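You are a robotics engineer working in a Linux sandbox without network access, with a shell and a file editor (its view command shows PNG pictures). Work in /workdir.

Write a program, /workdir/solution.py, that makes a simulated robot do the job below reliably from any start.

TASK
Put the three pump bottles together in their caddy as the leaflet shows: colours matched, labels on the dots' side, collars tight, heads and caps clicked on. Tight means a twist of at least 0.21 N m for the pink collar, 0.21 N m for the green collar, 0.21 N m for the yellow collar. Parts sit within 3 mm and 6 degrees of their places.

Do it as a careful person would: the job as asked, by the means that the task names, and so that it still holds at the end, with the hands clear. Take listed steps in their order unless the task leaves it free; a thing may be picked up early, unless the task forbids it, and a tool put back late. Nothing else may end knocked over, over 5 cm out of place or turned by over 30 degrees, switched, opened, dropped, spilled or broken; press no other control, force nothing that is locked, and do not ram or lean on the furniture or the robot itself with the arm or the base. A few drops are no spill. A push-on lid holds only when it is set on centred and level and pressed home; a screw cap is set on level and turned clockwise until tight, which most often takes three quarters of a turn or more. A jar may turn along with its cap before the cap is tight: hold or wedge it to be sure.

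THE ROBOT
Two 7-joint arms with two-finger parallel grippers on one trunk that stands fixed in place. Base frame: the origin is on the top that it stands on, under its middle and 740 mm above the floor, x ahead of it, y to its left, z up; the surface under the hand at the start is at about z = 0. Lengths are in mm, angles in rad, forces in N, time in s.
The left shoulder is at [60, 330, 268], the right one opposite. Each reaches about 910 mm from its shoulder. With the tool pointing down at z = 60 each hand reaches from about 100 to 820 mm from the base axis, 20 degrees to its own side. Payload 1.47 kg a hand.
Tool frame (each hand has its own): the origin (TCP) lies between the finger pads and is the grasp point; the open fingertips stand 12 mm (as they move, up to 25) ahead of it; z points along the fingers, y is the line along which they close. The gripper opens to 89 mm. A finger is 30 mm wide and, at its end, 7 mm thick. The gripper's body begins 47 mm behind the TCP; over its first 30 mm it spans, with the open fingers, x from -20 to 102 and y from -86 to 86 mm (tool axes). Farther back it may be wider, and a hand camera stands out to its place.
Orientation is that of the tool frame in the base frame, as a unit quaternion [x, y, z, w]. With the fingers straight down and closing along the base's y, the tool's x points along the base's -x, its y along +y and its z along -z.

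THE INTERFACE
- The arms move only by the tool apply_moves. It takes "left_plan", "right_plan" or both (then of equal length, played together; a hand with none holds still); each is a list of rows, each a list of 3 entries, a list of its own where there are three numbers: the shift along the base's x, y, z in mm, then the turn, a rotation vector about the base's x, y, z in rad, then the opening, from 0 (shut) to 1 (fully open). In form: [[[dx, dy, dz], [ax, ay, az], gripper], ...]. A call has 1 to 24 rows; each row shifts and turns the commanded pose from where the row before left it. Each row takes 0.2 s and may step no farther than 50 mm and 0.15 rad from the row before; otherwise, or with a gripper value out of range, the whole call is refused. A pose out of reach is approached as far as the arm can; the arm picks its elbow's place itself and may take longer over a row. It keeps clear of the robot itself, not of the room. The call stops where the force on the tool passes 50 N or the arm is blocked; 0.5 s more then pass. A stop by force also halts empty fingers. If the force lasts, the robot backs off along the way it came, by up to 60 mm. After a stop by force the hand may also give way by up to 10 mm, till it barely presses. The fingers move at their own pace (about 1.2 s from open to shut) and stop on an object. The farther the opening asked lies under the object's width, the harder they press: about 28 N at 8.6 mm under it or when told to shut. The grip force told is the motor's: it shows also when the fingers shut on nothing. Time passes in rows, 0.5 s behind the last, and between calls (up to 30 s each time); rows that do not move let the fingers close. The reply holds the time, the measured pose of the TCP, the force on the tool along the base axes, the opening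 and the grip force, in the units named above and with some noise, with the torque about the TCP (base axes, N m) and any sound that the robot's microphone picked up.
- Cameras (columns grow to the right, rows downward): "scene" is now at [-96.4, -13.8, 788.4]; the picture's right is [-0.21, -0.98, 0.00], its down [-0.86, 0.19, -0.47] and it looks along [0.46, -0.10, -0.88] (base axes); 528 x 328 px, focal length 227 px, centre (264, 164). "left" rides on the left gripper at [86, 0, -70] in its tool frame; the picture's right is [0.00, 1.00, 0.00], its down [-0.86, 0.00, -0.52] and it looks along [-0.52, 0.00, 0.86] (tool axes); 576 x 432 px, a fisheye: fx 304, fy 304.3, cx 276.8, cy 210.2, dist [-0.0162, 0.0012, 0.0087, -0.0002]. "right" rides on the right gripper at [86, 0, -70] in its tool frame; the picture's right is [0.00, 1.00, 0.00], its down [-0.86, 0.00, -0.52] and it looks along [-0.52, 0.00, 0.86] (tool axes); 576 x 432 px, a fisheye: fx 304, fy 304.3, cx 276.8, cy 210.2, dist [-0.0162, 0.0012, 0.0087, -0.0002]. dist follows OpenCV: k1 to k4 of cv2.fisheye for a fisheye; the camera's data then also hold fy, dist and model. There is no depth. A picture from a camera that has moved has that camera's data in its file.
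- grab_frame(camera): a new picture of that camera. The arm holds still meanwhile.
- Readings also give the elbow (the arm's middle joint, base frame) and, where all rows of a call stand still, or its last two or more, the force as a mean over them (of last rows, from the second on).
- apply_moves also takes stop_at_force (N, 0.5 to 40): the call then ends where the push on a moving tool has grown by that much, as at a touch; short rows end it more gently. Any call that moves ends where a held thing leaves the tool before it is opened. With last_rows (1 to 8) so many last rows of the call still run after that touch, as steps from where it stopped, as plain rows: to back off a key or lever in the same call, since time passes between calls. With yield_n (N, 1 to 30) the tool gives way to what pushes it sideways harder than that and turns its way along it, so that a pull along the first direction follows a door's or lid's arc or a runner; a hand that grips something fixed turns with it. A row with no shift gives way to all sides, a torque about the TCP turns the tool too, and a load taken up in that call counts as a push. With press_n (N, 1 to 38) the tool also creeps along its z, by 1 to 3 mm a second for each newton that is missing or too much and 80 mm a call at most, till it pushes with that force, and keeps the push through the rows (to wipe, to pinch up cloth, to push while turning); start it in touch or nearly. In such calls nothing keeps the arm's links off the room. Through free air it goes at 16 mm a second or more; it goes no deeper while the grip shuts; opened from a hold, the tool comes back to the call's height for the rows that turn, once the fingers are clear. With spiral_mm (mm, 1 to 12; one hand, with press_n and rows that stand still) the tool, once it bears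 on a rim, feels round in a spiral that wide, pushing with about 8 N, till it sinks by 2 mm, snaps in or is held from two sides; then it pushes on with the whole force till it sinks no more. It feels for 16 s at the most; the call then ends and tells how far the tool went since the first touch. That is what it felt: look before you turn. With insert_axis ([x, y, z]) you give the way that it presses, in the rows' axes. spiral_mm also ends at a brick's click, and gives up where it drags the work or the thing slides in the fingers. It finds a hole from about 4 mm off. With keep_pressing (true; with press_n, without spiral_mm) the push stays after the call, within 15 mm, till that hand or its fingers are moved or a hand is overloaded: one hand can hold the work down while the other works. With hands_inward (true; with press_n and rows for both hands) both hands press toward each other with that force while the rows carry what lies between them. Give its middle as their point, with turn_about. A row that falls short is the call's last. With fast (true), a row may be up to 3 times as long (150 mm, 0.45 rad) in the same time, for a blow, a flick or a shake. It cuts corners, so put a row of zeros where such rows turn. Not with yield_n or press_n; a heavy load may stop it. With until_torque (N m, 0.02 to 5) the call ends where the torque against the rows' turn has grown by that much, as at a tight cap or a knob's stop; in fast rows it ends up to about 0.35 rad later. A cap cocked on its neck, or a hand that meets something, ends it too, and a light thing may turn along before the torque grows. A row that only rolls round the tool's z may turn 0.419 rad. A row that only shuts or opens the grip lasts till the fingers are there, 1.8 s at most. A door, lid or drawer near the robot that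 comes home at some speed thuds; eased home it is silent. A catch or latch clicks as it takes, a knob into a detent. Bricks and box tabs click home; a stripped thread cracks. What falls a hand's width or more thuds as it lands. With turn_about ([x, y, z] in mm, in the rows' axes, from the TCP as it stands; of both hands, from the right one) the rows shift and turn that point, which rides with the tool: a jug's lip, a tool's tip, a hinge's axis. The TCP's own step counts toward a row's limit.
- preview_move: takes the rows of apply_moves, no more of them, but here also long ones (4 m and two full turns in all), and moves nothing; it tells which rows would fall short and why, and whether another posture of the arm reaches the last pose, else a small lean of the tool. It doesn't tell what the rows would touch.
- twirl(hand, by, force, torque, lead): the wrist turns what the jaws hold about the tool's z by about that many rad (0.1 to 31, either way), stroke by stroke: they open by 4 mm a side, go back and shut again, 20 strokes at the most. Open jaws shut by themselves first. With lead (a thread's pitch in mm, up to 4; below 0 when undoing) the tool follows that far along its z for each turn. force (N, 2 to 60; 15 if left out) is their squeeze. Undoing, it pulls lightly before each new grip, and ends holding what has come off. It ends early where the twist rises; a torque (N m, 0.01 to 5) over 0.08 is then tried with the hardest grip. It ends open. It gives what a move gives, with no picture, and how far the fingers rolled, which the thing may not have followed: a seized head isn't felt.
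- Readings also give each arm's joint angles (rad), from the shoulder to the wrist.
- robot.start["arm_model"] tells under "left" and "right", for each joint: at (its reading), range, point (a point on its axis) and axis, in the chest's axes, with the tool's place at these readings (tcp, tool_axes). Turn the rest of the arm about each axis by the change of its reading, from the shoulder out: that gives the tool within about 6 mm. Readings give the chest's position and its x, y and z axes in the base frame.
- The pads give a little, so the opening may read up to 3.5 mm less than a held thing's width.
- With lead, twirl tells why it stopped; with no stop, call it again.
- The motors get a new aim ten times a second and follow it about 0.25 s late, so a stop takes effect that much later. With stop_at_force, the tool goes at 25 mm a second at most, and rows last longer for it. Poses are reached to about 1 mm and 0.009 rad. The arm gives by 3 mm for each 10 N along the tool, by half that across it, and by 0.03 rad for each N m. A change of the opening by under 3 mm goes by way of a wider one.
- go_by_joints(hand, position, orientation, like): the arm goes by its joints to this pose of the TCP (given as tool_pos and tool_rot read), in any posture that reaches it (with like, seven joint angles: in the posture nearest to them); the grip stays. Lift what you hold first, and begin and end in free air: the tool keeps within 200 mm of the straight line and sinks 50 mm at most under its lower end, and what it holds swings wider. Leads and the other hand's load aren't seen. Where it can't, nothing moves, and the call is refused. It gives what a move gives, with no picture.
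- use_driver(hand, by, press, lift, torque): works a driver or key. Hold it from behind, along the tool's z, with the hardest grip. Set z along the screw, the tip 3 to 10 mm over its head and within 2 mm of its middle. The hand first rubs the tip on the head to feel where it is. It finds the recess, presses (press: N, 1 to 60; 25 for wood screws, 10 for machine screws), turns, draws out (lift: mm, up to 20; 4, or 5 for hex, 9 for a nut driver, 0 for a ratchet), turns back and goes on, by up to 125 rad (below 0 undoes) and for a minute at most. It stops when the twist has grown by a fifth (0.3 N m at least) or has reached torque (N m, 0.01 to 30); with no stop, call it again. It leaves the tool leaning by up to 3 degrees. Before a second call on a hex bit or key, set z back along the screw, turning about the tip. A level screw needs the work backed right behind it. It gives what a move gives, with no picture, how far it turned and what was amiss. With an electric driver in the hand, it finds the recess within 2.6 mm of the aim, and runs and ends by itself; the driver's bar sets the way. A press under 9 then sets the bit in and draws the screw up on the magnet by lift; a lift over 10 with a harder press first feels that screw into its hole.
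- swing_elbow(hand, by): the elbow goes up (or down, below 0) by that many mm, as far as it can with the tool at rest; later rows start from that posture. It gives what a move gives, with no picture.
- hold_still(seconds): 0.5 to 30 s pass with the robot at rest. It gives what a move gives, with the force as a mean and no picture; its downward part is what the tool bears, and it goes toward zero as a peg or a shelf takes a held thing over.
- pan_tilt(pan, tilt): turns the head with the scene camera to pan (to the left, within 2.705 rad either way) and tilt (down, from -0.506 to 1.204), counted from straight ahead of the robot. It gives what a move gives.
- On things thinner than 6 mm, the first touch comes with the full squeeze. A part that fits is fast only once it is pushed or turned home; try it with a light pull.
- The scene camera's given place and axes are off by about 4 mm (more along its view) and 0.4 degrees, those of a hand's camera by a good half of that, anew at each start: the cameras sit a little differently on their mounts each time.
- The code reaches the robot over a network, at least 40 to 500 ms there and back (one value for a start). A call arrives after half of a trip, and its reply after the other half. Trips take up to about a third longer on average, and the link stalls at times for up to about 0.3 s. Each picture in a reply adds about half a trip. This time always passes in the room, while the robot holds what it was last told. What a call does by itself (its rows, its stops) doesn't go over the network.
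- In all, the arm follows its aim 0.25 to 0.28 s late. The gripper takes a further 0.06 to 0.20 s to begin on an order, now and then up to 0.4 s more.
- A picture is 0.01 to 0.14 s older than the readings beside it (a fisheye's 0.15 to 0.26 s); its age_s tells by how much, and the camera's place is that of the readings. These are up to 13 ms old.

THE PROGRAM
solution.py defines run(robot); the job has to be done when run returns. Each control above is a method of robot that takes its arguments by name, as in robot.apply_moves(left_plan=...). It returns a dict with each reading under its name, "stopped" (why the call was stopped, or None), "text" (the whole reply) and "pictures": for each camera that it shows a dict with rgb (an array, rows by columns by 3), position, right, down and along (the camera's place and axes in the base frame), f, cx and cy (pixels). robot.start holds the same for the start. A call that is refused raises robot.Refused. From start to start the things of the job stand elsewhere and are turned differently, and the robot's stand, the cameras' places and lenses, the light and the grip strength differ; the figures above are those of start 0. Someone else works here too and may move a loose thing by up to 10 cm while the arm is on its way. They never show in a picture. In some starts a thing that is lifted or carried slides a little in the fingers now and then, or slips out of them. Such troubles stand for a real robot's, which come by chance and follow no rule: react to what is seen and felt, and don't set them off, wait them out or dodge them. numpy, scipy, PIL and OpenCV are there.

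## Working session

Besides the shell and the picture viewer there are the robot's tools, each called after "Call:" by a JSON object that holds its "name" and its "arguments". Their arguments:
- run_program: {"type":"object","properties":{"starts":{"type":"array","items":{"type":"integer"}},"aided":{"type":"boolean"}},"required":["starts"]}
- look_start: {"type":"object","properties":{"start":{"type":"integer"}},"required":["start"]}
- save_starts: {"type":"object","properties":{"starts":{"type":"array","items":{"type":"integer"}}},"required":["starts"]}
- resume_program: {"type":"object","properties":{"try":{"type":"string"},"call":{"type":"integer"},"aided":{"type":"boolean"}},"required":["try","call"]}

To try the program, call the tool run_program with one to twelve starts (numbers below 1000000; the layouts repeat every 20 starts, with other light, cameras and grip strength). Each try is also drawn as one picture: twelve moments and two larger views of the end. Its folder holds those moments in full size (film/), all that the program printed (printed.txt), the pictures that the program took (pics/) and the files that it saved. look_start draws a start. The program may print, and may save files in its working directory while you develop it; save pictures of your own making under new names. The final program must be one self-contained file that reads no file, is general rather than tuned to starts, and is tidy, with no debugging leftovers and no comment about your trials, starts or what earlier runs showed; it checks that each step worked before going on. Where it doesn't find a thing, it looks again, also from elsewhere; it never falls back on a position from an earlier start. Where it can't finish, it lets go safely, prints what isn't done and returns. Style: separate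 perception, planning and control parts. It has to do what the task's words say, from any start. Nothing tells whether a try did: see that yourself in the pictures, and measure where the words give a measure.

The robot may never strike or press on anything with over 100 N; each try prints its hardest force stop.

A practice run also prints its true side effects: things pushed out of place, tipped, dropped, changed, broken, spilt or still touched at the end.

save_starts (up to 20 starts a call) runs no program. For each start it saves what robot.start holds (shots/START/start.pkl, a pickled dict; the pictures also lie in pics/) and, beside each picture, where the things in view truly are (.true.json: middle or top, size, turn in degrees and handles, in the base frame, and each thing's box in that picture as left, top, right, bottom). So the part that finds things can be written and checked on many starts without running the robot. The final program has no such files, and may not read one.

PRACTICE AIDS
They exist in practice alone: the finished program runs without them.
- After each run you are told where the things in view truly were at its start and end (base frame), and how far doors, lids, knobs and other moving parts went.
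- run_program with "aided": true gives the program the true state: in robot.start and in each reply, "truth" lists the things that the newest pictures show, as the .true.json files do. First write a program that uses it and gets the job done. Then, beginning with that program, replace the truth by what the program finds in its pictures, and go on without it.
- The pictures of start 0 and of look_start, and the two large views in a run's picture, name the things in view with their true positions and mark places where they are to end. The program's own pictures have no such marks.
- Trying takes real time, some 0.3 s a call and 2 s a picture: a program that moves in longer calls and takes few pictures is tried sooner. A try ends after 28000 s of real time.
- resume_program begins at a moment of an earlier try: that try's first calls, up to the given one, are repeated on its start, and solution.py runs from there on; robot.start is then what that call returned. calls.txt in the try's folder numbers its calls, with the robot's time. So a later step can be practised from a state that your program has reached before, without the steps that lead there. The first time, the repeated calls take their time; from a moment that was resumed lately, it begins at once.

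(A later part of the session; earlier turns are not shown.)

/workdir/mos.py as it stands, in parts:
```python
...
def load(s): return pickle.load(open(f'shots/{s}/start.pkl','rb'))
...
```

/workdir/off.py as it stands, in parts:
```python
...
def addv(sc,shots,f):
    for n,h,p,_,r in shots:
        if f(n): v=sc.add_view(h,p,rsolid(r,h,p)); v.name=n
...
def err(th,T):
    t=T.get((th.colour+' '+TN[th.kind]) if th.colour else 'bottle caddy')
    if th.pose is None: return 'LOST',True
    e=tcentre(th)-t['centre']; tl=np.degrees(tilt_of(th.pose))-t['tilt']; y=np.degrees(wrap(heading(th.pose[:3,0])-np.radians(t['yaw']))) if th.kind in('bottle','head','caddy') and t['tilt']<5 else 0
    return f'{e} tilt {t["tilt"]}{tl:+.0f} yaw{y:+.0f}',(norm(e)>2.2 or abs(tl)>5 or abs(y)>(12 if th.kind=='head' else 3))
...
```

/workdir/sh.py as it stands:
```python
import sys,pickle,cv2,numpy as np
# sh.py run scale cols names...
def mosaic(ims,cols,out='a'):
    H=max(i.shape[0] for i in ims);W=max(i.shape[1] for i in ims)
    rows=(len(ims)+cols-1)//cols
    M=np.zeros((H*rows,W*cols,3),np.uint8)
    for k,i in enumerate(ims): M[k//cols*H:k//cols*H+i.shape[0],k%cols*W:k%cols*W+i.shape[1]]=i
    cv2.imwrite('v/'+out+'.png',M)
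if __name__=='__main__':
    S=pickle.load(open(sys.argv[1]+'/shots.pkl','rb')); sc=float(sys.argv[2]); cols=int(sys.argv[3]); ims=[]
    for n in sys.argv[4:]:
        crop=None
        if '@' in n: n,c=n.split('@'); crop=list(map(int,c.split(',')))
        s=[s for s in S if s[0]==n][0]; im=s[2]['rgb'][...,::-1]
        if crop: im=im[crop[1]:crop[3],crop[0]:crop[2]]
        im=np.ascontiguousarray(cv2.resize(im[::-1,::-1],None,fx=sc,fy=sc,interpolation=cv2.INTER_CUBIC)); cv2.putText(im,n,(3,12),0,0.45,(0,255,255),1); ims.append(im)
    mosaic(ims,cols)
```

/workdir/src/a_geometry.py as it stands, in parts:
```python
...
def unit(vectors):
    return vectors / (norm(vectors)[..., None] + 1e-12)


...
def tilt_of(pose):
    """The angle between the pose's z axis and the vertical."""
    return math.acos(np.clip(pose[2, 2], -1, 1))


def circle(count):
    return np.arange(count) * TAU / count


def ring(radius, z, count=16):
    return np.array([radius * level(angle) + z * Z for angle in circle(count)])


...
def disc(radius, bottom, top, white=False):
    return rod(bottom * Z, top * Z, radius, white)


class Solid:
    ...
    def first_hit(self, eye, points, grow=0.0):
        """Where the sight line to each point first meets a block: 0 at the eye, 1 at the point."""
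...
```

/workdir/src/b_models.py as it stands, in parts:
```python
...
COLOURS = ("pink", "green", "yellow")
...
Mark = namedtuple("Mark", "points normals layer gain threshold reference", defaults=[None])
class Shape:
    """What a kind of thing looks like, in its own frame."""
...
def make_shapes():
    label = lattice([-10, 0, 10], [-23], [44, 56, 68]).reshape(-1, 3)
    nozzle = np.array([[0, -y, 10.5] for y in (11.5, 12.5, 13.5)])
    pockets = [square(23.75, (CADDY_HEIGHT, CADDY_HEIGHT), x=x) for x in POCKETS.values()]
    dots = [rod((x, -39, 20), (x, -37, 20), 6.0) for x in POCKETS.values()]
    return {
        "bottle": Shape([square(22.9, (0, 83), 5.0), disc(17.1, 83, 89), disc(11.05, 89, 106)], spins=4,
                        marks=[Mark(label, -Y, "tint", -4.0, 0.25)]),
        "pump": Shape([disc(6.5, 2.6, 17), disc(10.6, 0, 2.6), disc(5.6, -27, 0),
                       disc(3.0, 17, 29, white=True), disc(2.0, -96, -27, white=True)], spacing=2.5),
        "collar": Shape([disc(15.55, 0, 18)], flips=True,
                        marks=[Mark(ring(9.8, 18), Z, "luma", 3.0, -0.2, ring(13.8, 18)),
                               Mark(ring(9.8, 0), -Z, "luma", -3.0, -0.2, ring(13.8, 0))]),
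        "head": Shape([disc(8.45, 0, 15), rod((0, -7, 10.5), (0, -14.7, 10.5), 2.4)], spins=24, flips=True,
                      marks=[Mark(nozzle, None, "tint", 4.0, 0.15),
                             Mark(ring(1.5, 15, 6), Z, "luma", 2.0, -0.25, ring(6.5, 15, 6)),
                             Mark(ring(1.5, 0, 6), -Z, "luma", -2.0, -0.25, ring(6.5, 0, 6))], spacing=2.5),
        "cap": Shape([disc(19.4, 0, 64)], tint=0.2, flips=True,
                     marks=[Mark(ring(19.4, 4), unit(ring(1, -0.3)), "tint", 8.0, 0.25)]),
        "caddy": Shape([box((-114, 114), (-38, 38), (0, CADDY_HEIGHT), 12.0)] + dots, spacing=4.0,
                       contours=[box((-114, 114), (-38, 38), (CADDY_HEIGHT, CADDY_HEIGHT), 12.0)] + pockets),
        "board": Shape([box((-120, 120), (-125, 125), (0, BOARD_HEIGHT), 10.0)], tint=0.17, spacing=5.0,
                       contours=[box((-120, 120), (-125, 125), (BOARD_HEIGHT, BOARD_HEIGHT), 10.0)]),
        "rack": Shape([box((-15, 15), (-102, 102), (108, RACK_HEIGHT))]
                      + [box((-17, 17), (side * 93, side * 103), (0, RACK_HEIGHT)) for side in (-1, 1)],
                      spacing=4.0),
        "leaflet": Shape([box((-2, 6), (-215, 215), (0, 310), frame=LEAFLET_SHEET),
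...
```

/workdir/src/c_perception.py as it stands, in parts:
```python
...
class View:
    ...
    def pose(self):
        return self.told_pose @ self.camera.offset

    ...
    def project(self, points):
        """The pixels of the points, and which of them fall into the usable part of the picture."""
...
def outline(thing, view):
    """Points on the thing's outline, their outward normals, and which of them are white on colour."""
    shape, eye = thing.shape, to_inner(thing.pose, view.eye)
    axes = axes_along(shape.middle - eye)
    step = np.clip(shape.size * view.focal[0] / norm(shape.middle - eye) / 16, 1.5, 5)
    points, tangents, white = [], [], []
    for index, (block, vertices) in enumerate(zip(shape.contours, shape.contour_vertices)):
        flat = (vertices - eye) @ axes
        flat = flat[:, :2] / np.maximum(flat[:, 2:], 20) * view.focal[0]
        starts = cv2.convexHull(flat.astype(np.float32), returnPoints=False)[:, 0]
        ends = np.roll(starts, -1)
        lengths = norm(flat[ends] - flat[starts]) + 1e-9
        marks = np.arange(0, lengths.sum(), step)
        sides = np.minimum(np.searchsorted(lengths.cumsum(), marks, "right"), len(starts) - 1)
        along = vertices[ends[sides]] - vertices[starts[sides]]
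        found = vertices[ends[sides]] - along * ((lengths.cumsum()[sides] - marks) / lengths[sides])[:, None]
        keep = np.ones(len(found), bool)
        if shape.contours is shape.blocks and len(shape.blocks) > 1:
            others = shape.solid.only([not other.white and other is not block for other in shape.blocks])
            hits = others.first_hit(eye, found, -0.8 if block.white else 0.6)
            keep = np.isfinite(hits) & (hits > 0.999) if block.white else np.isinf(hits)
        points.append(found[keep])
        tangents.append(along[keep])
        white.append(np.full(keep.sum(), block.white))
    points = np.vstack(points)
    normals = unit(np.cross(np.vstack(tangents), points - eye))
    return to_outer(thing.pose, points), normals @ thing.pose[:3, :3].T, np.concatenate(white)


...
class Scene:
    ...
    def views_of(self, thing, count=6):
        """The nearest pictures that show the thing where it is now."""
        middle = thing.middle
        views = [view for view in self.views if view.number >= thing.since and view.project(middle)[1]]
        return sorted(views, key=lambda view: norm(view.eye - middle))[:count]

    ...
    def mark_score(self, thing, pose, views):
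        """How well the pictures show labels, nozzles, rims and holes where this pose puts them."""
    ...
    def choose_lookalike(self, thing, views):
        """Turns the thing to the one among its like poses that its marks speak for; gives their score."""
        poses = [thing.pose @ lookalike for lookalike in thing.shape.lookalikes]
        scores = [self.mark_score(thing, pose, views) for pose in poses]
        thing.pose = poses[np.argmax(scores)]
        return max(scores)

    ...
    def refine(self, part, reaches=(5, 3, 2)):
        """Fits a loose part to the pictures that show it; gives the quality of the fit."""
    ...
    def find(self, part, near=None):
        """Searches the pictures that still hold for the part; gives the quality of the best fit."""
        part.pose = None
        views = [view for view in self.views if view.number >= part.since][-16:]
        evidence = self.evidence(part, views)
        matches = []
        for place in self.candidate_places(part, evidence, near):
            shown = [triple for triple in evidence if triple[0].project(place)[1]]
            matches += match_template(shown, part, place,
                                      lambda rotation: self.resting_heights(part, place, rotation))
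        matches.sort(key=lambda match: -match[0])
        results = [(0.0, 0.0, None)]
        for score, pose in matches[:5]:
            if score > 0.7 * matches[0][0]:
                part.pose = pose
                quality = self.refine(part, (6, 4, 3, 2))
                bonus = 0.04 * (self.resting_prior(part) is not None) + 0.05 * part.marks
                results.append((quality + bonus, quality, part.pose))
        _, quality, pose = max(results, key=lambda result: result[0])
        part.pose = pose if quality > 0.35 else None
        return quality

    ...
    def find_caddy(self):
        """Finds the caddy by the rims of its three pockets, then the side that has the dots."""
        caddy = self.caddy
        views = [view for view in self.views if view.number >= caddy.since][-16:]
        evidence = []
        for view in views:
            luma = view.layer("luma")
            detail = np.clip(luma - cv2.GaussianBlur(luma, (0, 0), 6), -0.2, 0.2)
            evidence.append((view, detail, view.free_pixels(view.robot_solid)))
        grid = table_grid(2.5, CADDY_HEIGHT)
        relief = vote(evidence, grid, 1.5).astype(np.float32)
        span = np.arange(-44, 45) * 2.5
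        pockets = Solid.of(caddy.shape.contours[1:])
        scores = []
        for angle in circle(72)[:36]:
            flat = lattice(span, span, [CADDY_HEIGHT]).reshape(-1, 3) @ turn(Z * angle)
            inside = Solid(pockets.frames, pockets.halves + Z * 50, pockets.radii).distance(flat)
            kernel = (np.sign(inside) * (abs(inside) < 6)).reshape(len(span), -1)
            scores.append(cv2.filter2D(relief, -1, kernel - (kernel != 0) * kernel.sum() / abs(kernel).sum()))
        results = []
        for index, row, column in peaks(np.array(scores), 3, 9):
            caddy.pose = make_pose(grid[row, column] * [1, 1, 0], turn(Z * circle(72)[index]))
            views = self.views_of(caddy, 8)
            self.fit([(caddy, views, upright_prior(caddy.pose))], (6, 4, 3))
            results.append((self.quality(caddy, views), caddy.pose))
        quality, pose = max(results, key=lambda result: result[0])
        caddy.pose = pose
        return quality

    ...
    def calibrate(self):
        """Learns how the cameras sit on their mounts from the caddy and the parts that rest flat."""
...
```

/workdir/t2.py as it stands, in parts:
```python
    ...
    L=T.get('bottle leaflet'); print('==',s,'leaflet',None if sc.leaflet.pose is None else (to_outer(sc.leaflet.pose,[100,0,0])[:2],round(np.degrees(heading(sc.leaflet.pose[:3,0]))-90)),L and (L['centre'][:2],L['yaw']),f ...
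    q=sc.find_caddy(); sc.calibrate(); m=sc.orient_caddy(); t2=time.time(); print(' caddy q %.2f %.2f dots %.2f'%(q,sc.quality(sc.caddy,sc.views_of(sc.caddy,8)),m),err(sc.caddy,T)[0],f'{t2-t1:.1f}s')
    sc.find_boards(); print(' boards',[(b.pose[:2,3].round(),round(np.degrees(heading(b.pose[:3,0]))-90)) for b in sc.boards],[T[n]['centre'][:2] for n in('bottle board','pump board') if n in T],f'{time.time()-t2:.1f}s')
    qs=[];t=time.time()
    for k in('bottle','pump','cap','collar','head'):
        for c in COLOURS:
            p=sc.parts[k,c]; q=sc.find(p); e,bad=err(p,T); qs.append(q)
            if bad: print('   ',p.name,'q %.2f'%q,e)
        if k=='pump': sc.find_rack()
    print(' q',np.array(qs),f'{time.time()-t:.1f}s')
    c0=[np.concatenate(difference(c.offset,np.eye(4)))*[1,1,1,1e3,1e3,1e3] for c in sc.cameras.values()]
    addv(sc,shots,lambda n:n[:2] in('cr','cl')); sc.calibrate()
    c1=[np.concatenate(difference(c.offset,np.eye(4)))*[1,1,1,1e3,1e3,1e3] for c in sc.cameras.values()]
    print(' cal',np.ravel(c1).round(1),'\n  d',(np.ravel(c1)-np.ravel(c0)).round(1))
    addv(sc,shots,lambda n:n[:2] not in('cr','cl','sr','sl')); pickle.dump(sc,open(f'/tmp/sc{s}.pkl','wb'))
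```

View /workdir/v/a.png

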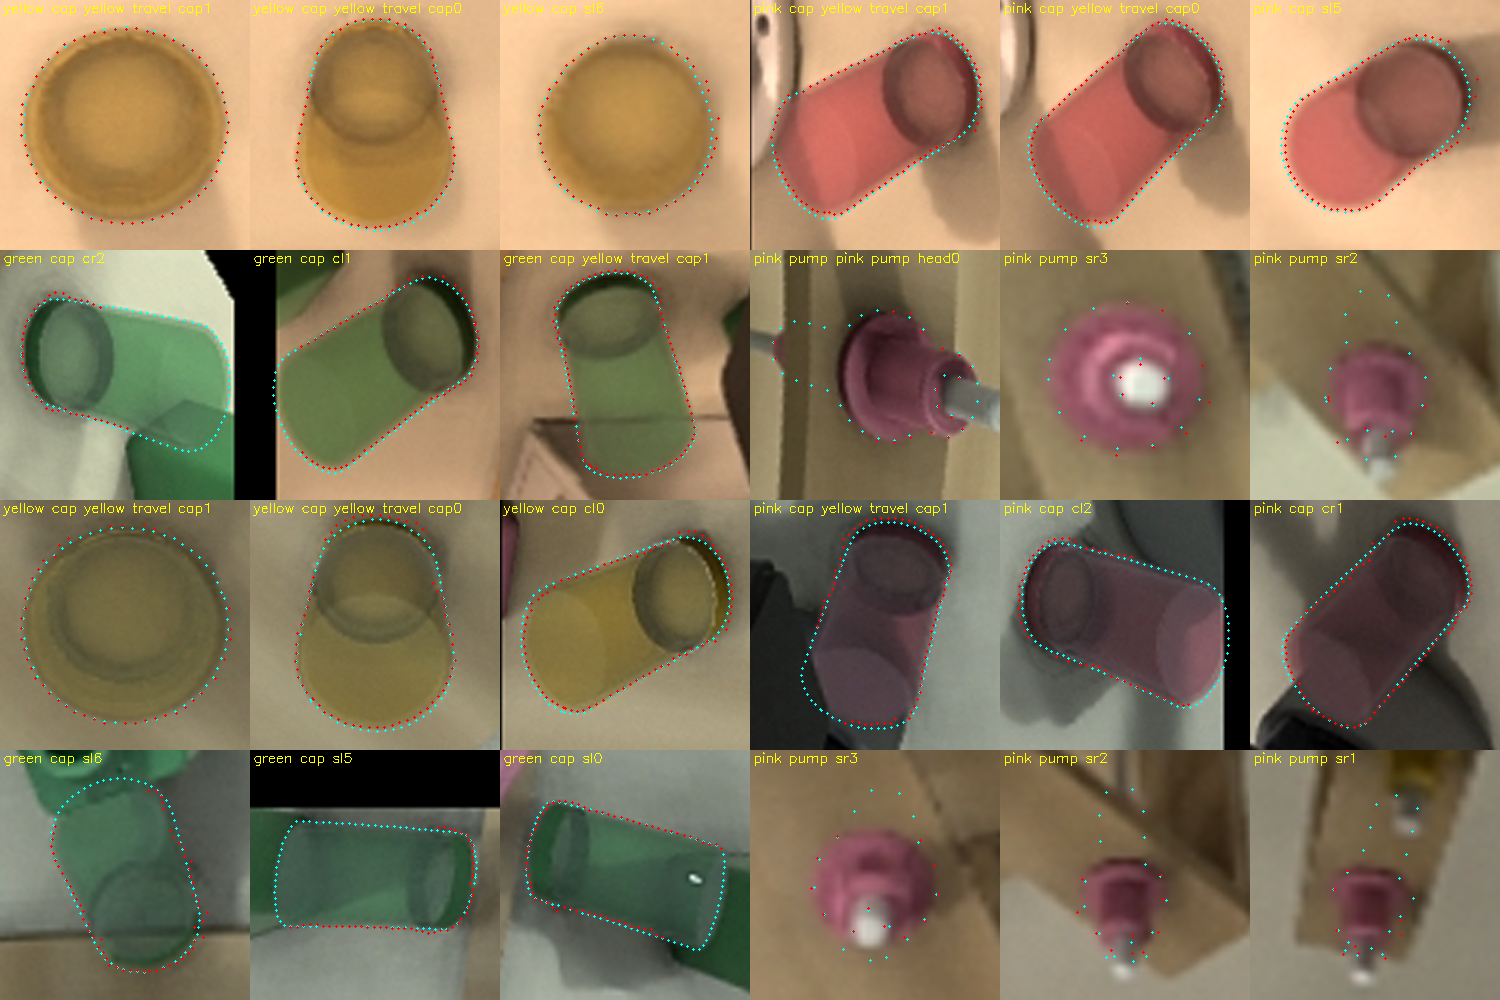

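View /workdir/v/b.png

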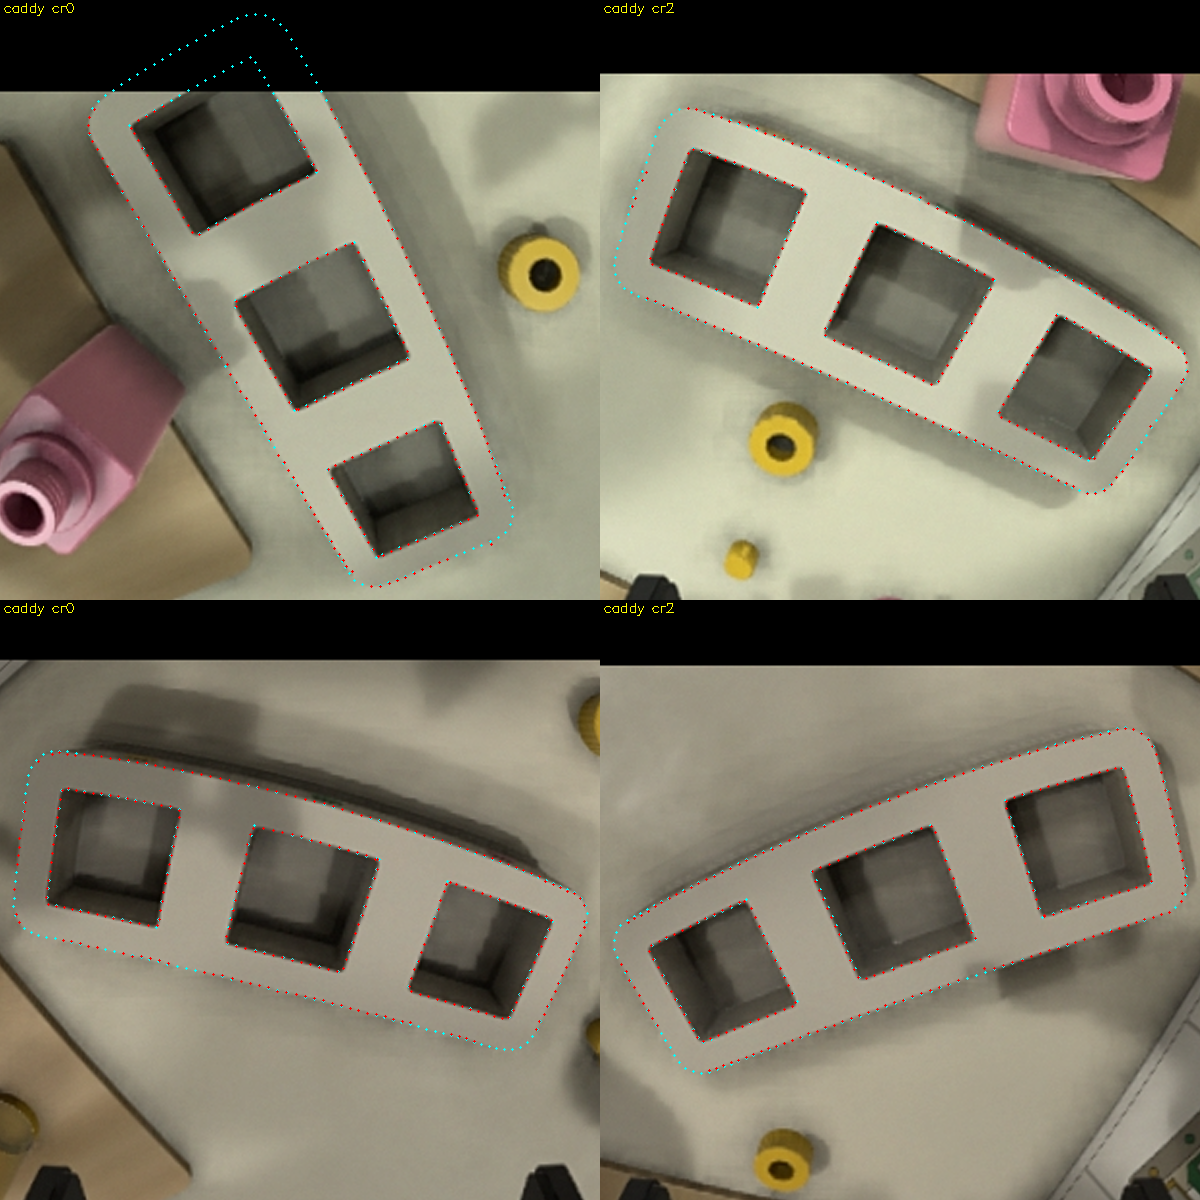

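```bash
cd /workdir && python3 t2.py 101 106 && cat > t3.py <<'E'
from off import *
ims=[]
def plain(p,v,px=330):
    uv=v.project(outline(p,v)[0])[0]; c=(uv.max(0)+uv.min(0))/2; k=px/(np.ptp(uv,axis=0).max()+16); A=np.array([[k,0,px/2-k*c[0]],[0,k,px/2-k*c[1]]])
    im=cv2.warpAffine(np.clip(v.image[...,::-1]*1.6,0,255).astype(np.uint8),A,(px,px),flags=cv2.INTER_CUBIC)
    o=v.project(p.pose[:3,3])[0]@A[:,:2].T+A[:,2]; cv2.circle(im,(int(o[0]),int(o[1])),2,(255,0,0),-1); return im
for s in(101,106):
    sc=pickle.load(open(f'/tmp/sc{s}.pkl','rb'))
    p=sc.parts['cap','yellow']; sc.refine(p)
    for v in sc.views_of(p,5): ims.append(plain(p,v))
S={s[0]:s for s in pickle.load(open('runs/006_start15/shots.pkl','rb'))}; print(list(S))
for n in S:
    if n[0]=='k': ims.append(cv2.resize(np.clip(S[n][2]['rgb'][90:400,122:432,::-1]*1.3,0,255).astype(np.uint8),(330,330)))
mosaic(ims,5)
E
python3 t3.py
```

```text
== 101 leaflet (array([614.54,  28.54]), -88) None 1.9s
 caddy q 0.42 0.91 dots 0.00 [ 0.61 -0.78 -0.06] tilt 0+0 yaw-180 1.1s
 boards [(array([ 375., -288.]), -90), (array([359., 261.]), -91)] [] 0.4s
    pink cap q 0.78 [ 1.84 -1.08 -0.25] tilt 0+180 yaw+0
    green cap q 0.78 [ 2.03 -0.72 -0.14] tilt 0+180 yaw+0
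    yellow cap q 0.84 [ 1.39 -1.71  0.35] tilt 90-0 yaw+0
    pink head q 0.59 [ 1.37 -0.61 -0.91] tilt 0+17 yaw+7
    green head q 0.81 [ 1.75 -1.27 -0.57] tilt 0+11 yaw+1
 q [0.76 0.77 0.75 0.51 0.48 0.44 0.78 0.78 0.84 0.66 0.75 0.7  0.59 0.81 0.67] 13.3s
 cal [ 0.2 -1.5  2.3 -2.4  8.6 -4.2  3.7  1.   1.3 -1.7  2.1 -1.9] 
  d [-1.4 -0.8  0.1 -1.8  2.8  2.6 -0.1 -0.2  0.1 -0.3  0.2 -0.2]
== 106 leaflet (array([618.62,  17.04]), -88) ([620.0, 6.0], -88.0) 1.7s
 caddy q 0.72 0.89 dots 0.16 [ 0.56 -0.45  0.03] tilt 0+0 yaw+0 1.1s
 boards [(array([ 358., -280.]), -98), (array([347., 307.]), -89)] [[347.0, 307.0], [357.0, -283.0]] 0.4s
    green bottle q 0.57 [-21.43   0.23  -0.03] tilt 90+0 yaw+0
    yellow pump q 0.38 [0.37 3.93 0.96] tilt 0+7 yaw+0
    pink cap q 0.68 [ 0.81 -1.58 -0.1 ] tilt 0+180 yaw+0
    green collar q 0.87 [ 0.35 -0.65 -1.08] tilt 0+6 yaw+0
    green head q 0.69 [ 0.85 -1.38 -0.46] tilt 90-90 yaw+0
 q [0.71 0.57 0.74 0.5  0.46 0.38 0.68 0.78 0.86 0.69 0.87 0.75 0.73 0.69 0.67] 13.0s
 cal [-0.3 -0.7  2.1 -0.1 -0.1 -1.9  1.8 -0.8  1.3 -3.5  0.3  0.2] 
  d [-0.1 -1.9  0.8 -3.8 -1.   2.3  0.8 -1.6 -0.5 -3.1 -2.4 -0.5]
['b_grasp', 'b_over', 'b_done', 'u_grasp', 'u_over', 'u_side', 'u_done', 'u_side2', 'c_grasp', 'c_over', 'c_side', 'c_side2', 'c_done', 'c_side3', 'h_grasp', 'h_over', 'h_side', 'h_side1', 'h_side2', 'h_done', 'h_side3', 'k_grasp', 'k_over', 'k_side', 'k_side1', 'k_done', 'k_side3']
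```

View /workdir/v/a.png

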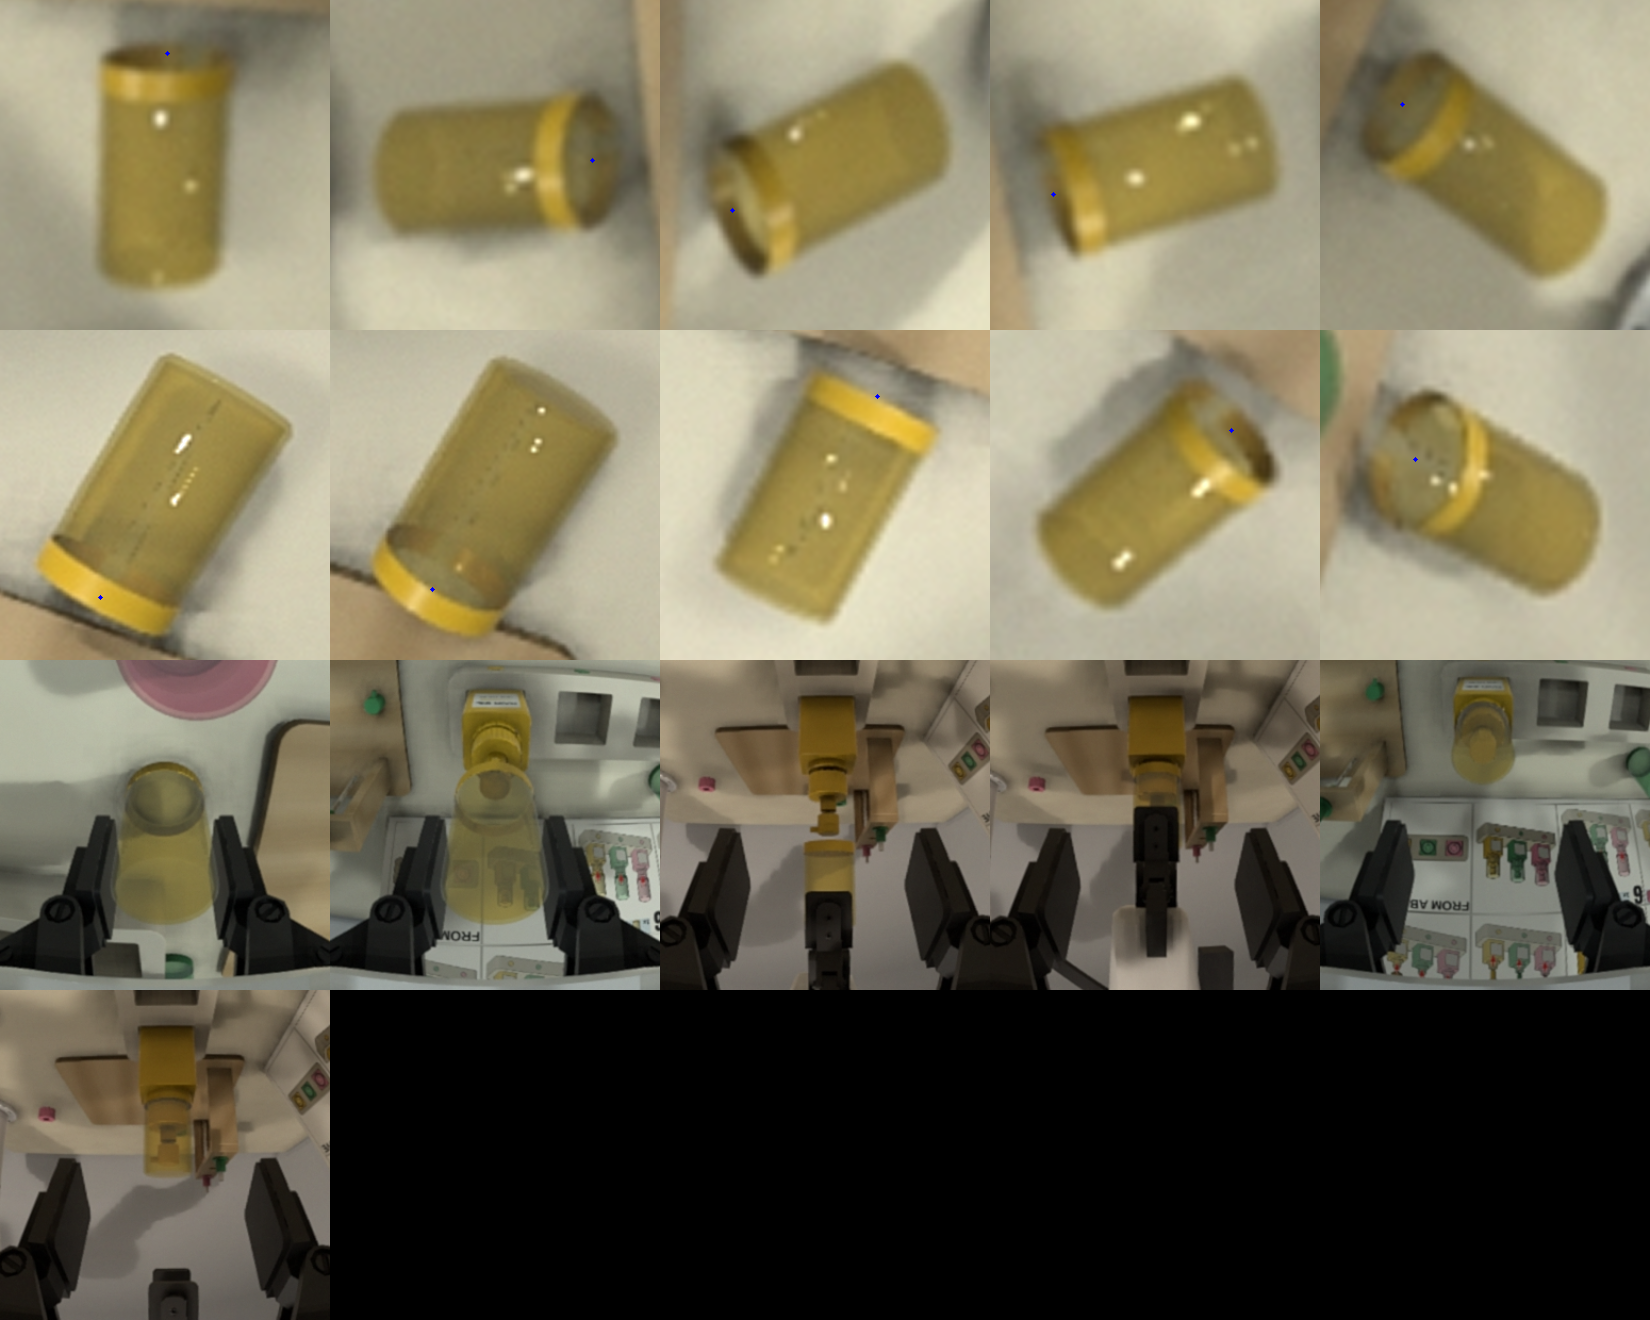

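```bash
cd /workdir && python3 - <<'E'
p='/workdir/src/b_models.py'; s=open(p).read()
s=s.replace("""disc(11.05, 89, 106)], spins=4,
                        marks=[Mark(label, -Y, "tint", -4.0, 0.25)]),""","""disc(11.05, 89, 106)],
                        spins=4, flips=True,
                        marks=[Mark(label, -Y, "tint", -4.0, 0.25), Mark(ring(7, 100, 6), None, "tint", 8.0, 0.25)]),""")
s=s.replace("""Shape([disc(19.4, 0, 64)], tint=0.2, flips=True,
                     marks=[Mark(ring(19.4, 4), unit(ring(1, -0.3)), "tint", 8.0, 0.25)]),""","""Shape([disc(19.3, 0, 64), disc(20.0, 0, 8)], tint=0.2, flips=True,
                     marks=[Mark(ring(20, 4), ring(1, 0), "tint", 8.0, 0.0, ring(19.3, 16))]),""")
open(p,'w').write(s)
p='/workdir/src/c_perception.py'; s=open(p).read()
s=s.replace("""        scores = [self.mark_score(thing, pose, views) for pose in poses]
""","""        scores = [self.mark_score(thing, pose, views) + 0.4 * (pose[2, 2] > 0.5) for pose in poses]
""")
s=s.replace("hits = others.first_hit(eye, found, -0.8 if block.white else 0.6)","hits = others.first_hit(eye, found, -0.8 if block.white else 0.2)")
open(p,'w').write(s)
s=open('t2.py').read()
s=s.replace("q=sc.find_caddy(); sc.calibrate(); m","q=sc.find_caddy(); addv(sc,shots,lambda n:n[:2] in('cr','cl')); sc.calibrate(); m").replace("addv(sc,shots,lambda n:n[:2] in('cr','cl')); sc.calibrate()\n","sc.calibrate()\n")
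s=s.replace("if bad: print","if bad and k!='head': print")
s=s.replace("print(' cal',np.ravel(c1).round(1),'\\n  d',","print(' dcal',")
s=s.replace(" pickle.dump(sc",""" 
    for c in COLOURS:
        p=sc.parts['head',c]; q=sc.find(p); e,bad=err(p,T)
        if bad or tilt_of(p.pose)>.01: print('   ',p.name,'q %.2f'%q,e,[v.name for v in sc.views_of(p,2)])
    pickle.dump(sc""")
open('t2.py','w').write(s)
E
(python3 t2.py 100 101 103 104 105 106 > /tmp/o1 &  python3 t2.py 110 111 112 113 117 119 > /tmp/o2; wait); cat /tmp/o1 /tmp/o2 | grep -v boards | cut -c1-150
```

```text
== 100 leaflet (array([ 618.61, -111.92]), -86) ([619.0, -129.0], -87.0) 2.0s
 caddy q 0.37 0.84 dots 0.55 [ 0.95  0.49 -0.61] tilt 0+0 yaw+0 1.3s
    pink bottle q 0.68 [1.07 0.4  0.2 ] tilt 0+0 yaw-90
    yellow bottle q 0.73 [ 1.2  -0.33  0.1 ] tilt 0+0 yaw-90
    pink pump q 0.45 [107.41  88.06 -58.63] tilt 0+121 yaw+0
    green pump q 0.34 LOST
    pink cap q 0.77 [ 1.65 -0.74 -3.61] tilt 0+179 yaw+0
    yellow cap q 0.82 [ 1.79 -0.17 -2.61] tilt 0+179 yaw+0
 q [0.68 0.82 0.73 0.45 0.34 0.5  0.77 0.86 0.82 0.83 0.75 0.8  0.63 0.76 0.84] 15.5s
 dcal [ 0.3 -0.1  0.2  0.1 -1.1 -0.2  0.2 -0.2 -0.  -0.6 -0.3 -0.2]
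== 110 leaflet (array([ 569.47, -107.87]), -89) ([560.0, -150.0], -90.0) 2.1s
 caddy q 0.42 0.85 dots 0.23 [ 0.21 -0.14 -0.4 ] tilt 0+0 yaw-0 1.2s
    pink pump q 0.54 [-336.26  118.84  -63.84] tilt 0+102 yaw+0
    green pump q 0.31 LOST
    pink cap q 0.74 [ 0.7  -0.62 -4.76] tilt 0+179 yaw+0
    pink collar q 0.00 LOST
    green collar q 0.82 [ 0.55  0.76 -0.77] tilt 0+6 yaw+0
 q [0.67 0.72 0.72 0.54 0.31 0.56 0.74 0.79 0.79 0.   0.82 0.6  0.   0.78 0.83] 13.0s
 dcal [ 0.7  0.8 -1.   1.3 -0.8 -1.   0.2 -0.1 -0.1 -0.9 -0.4 -0.3]Traceback (most recent call last):
  File "/workdir/t2.py", line 23, in <module>
    if bad or tilt_of(p.pose)>.01: print('   ',p.name,'q %.2f'%q,e,[v.name for v in sc.views_of(p,2)])
                                                                                    ~~~~~~~~~~~^^^^^
  File "<string>", line 760, in views_of
  File "<string>", line 325, in middle
  File "<string>", line 48, in to_outer
TypeError: 'NoneType' object is not subscriptable
Traceback (most recent call last):
  File "/workdir/t2.py", line 23, in <module>
    if bad or tilt_of(p.pose)>.01: print('   ',p.name,'q %.2f'%q,e,[v.name for v in sc.views_of(p,2)])
                                                                                    ~~~~~~~~~~~^^^^^
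  File "<string>", line 760, in views_of
  File "<string>", line 325, in middle
  File "<string>", line 48, in to_outer
TypeError: 'NoneType' object is not subscriptable
```

```bash
cd /workdir && sed -i 's/if view.number >= part.since\]\[-16:\]/if view.number >= part.since]/; s/if view.number >= caddy.since\]\[-16:\]/if view.number >= caddy.since]/' src/c_perception.py && sed -i 's/if bad or tilt_of(p.pose)>.01: print(\(.*\),\[v.name for/if bad or tilt_of(p.pose)>.01: print(\1,p.pose is not None and [v.name for/' t2.py
(python3 t2.py 100 101 103 104 105 106 > /tmp/o1 &  python3 t2.py 110 111 112 113 117 119 > /tmp/o2; wait); cat /tmp/o1 /tmp/o2 | grep -v "boards\|dcal" | cut -c1-150
```

```text
== 100 leaflet (array([ 618.61, -111.92]), -86) ([619.0, -129.0], -87.0) 2.0s
 caddy q 0.37 0.84 dots 0.55 [ 0.95  0.49 -0.61] tilt 0+0 yaw+0 1.2s
    pink bottle q 0.68 [1.07 0.4  0.2 ] tilt 0+0 yaw-90
    yellow bottle q 0.73 [ 1.2  -0.33  0.1 ] tilt 0+0 yaw-90
    green pump q 0.46 [2.01 2.35 0.59] tilt 0+3 yaw+0
    pink cap q 0.77 [ 1.65 -0.74 -3.61] tilt 0+179 yaw+0
    yellow cap q 0.82 [ 1.78 -0.22 -2.55] tilt 0+179 yaw+0
 q [0.68 0.82 0.73 0.48 0.46 0.48 0.77 0.86 0.82 0.83 0.8  0.8  0.75 0.76 0.84] 16.3s
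    green head q 0.77 [ 1.86  0.18 -1.6 ] tilt 0+9 yaw+1 ['sr4', 'sr6']
== 101 leaflet (array([614.54,  28.54]), -88) None 1.4s
 caddy q 0.42 0.86 dots 0.00 [ 0.52 -0.84 -0.06] tilt 0+0 yaw-180 0.9s
    yellow cap q 0.93 [ 1.63 -1.72  0.99] tilt 90-0 yaw+0
 q [0.79 0.78 0.74 0.43 0.45 0.44 0.86 0.88 0.93 0.72 0.77 0.76 0.6  0.8  0.65] 16.3s
== 103 leaflet (array([ 564.68, -139.4 ]), -93) ([566.0, -137.0], -92.0) 1.7s
 caddy q 0.68 0.83 dots 0.76 [ 0.33 -0.02 -0.06] tilt 0+0 yaw-0 1.1s
 q [0.74 0.59 0.73 0.43 0.51 0.53 0.8  0.86 0.7  0.67 0.79 0.87 0.69 0.68 0.77] 17.1s
    green head q 0.67 [ 0.26  1.04 -0.05] tilt 90-0 yaw+0 ['sr4', 'sr6']
== 104 leaflet (array([614.92,   9.35]), -88) ([613.0, -7.0], -89.0) 1.7s
 caddy q 0.47 0.86 dots 0.56 [ 0.15 -0.44  0.18] tilt 0+0 yaw-0 1.3s
    pink cap q 0.76 [ 0.42 -0.71 -3.75] tilt 0+179 yaw+0
 q [0.74 0.66 0.85 0.48 0.43 0.48 0.76 0.87 0.81 0.69 0.79 0.87 0.73 0.8  0.76] 17.1s
    green head q 0.78 [ 1.02  0.03 -1.08] tilt 0+9 yaw+4 ['cr1', 'cl1']
== 105 leaflet (array([510.42, -33.32]), -91) None 1.8s
 caddy q 0.69 0.84 dots 0.77 [ 0.02 -0.   -0.76] tilt 0+0 yaw-0 1.1s
    green bottle q 0.85 [ 1.07 -0.05 -0.09] tilt 0+0 yaw-90
    pink cap q 0.89 [ 0.47  0.16 -2.69] tilt 0+1 yaw+0
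    yellow collar q 0.65 [-0.34  0.65 -2.53] tilt 0+6 yaw+0
 q [0.72 0.85 0.76 0.51 0.45 0.49 0.89 0.8  0.71 0.71 0.81 0.65 0.77 0.81 0.84] 17.9s
    yellow head q 0.82 [3.18 2.72 3.49] tilt 90-0 yaw+0 ['cl2', 'cl1']
== 106 leaflet (array([618.62,  17.04]), -88) ([620.0, 6.0], -88.0) 1.6s
 caddy q 0.72 0.82 dots 0.16 [ 0.22 -0.43  0.04] tilt 0+0 yaw+0 1.0s
    yellow pump q 0.46 [1.07 2.71 0.38] tilt 0+4 yaw+0
 q [0.7  0.76 0.8  0.45 0.45 0.46 0.81 0.82 0.85 0.75 0.86 0.8  0.75 0.69 0.83] 16.6s
    green head q 0.66 [ 0.1  -1.08 -0.46] tilt 90-90 yaw+0 ['green pump head1', 'green pump head0']
== 110 leaflet (array([ 569.47, -107.87]), -89) ([560.0, -150.0], -90.0) 2.1s
 caddy q 0.42 0.85 dots 0.23 [ 0.21 -0.14 -0.4 ] tilt 0+0 yaw-0 1.2s
    pink cap q 0.74 [ 0.7  -0.62 -4.76] tilt 0+179 yaw+0
    pink collar q 0.72 [0.78 2.85 2.37] tilt 0+7 yaw+0
    green collar q 0.83 [ 0.52  0.67 -1.  ] tilt 0+7 yaw+0
 q [0.67 0.72 0.72 0.45 0.56 0.61 0.74 0.79 0.79 0.72 0.83 0.71 0.87 0.79 0.83] 16.0s
    pink head q 0.81 [-0.07 -7.54 -2.75] tilt 0+7 yaw+125 ['cr0', 'cr2']
    green head q 0.78 [0.38 1.35 0.3 ] tilt 0+13 yaw+1 ['cr0', 'cr2']
    yellow head q 0.83 [ 0.5 -1.1 -0.2] tilt 90+0 yaw+0 ['cr0', 'cr1']
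== 111 leaflet (array([ 571.56, -144.6 ]), -88) ([576.0, -162.0], -88.0) 1.4s
 caddy q 0.61 0.81 dots 0.76 [-0.54 -0.76 -0.25] tilt 0+0 yaw-0 1.0s
    green bottle q 0.76 [-0.8  -0.77 -0.05] tilt 0+0 yaw+91
    yellow bottle q 0.82 [-0.5  -0.71 -0.01] tilt 0+0 yaw+92
    green cap q 0.81 [-1.3  -0.41 -2.65] tilt 0+0 yaw+0
    pink collar q 0.74 [-0.15  0.03 -0.25] tilt 0+9 yaw+0
 q [0.74 0.76 0.82 0.49 0.53 0.56 0.83 0.81 0.79 0.74 0.72 0.79 0.73 0.78 0.76] 15.3s
== 112 leaflet (array([618.3 ,  16.71]), -89) ([622.0, 0.0], -88.0) 1.7s
 caddy q 0.59 0.82 dots 0.04 [-1.17  0.02 -0.35] tilt 0+0 yaw-0 1.1s
    green bottle q 0.79 [-1.32  0.26  0.  ] tilt 0+0 yaw-91
 q [0.69 0.79 0.69 0.43 0.45 0.47 0.86 0.87 0.9  0.7  0.81 0.79 0.75 0.74 0.76] 16.4s
== 113 leaflet (array([581.02, -57.52]), -88) None 1.8s
 caddy q 0.54 0.77 dots 0.81 [ 0.06  0.66 -0.18] tilt 0+0 yaw-0 1.1s
    pink pump q 0.46 [-2.85 -1.28  0.33] tilt 0+5 yaw+0
    green collar q 0.73 [-0.27  1.42  2.16] tilt 21-2 yaw+0
 q [0.79 0.7  0.77 0.46 0.48 0.54 0.83 0.89 0.86 0.64 0.73 0.87 0.7  0.7  0.79] 17.6s
== 117 leaflet (array([562.84, -34.11]), -88) ([573.0, -65.0], -87.0) 1.4s
 caddy q 0.49 0.83 dots 0.59 [-0.68  0.55 -0.69] tilt 0+0 yaw-0 1.3s
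    pink bottle q 0.82 [-0.45  0.56 -0.02] tilt 0+0 yaw+90
    green pump q 0.52 [142.49 -79.67 -49.89] tilt 0+138 yaw+0
    green cap q 0.70 [ 0.25 -0.36 -0.23] tilt 0+180 yaw+0
    green collar q 0.81 [0.83 0.45 0.41] tilt 0+6 yaw+0
 q [0.82 0.71 0.68 0.51 0.52 0.53 0.77 0.7  0.9  0.76 0.81 0.76 0.71 0.18 0.73] 17.8s
    green head q 0.11 LOST False
== 119 leaflet (array([ 608.79, -152.5 ]), -86) ([612.0, -185.0], -89.0) 1.7s
 caddy q 0.42 0.86 dots 0.79 [-0.57 -0.45  0.  ] tilt 0+0 yaw+0 1.1s
    pink pump q 0.48 [ 2.09 -3.92  1.79] tilt 0+7 yaw+0
    yellow pump q 0.54 [ -93.95 -125.26  -55.62] tilt 0+124 yaw+0
    pink cap q 0.85 [-1.63 -1.52 -0.16] tilt 0+0 yaw+0
 q [0.81 0.71 0.68 0.48 0.6  0.54 0.85 0.83 0.77 0.75 0.83 0.81 0.8  0.76 0.14] 17.5s
    yellow head q 0.14 LOST False
```

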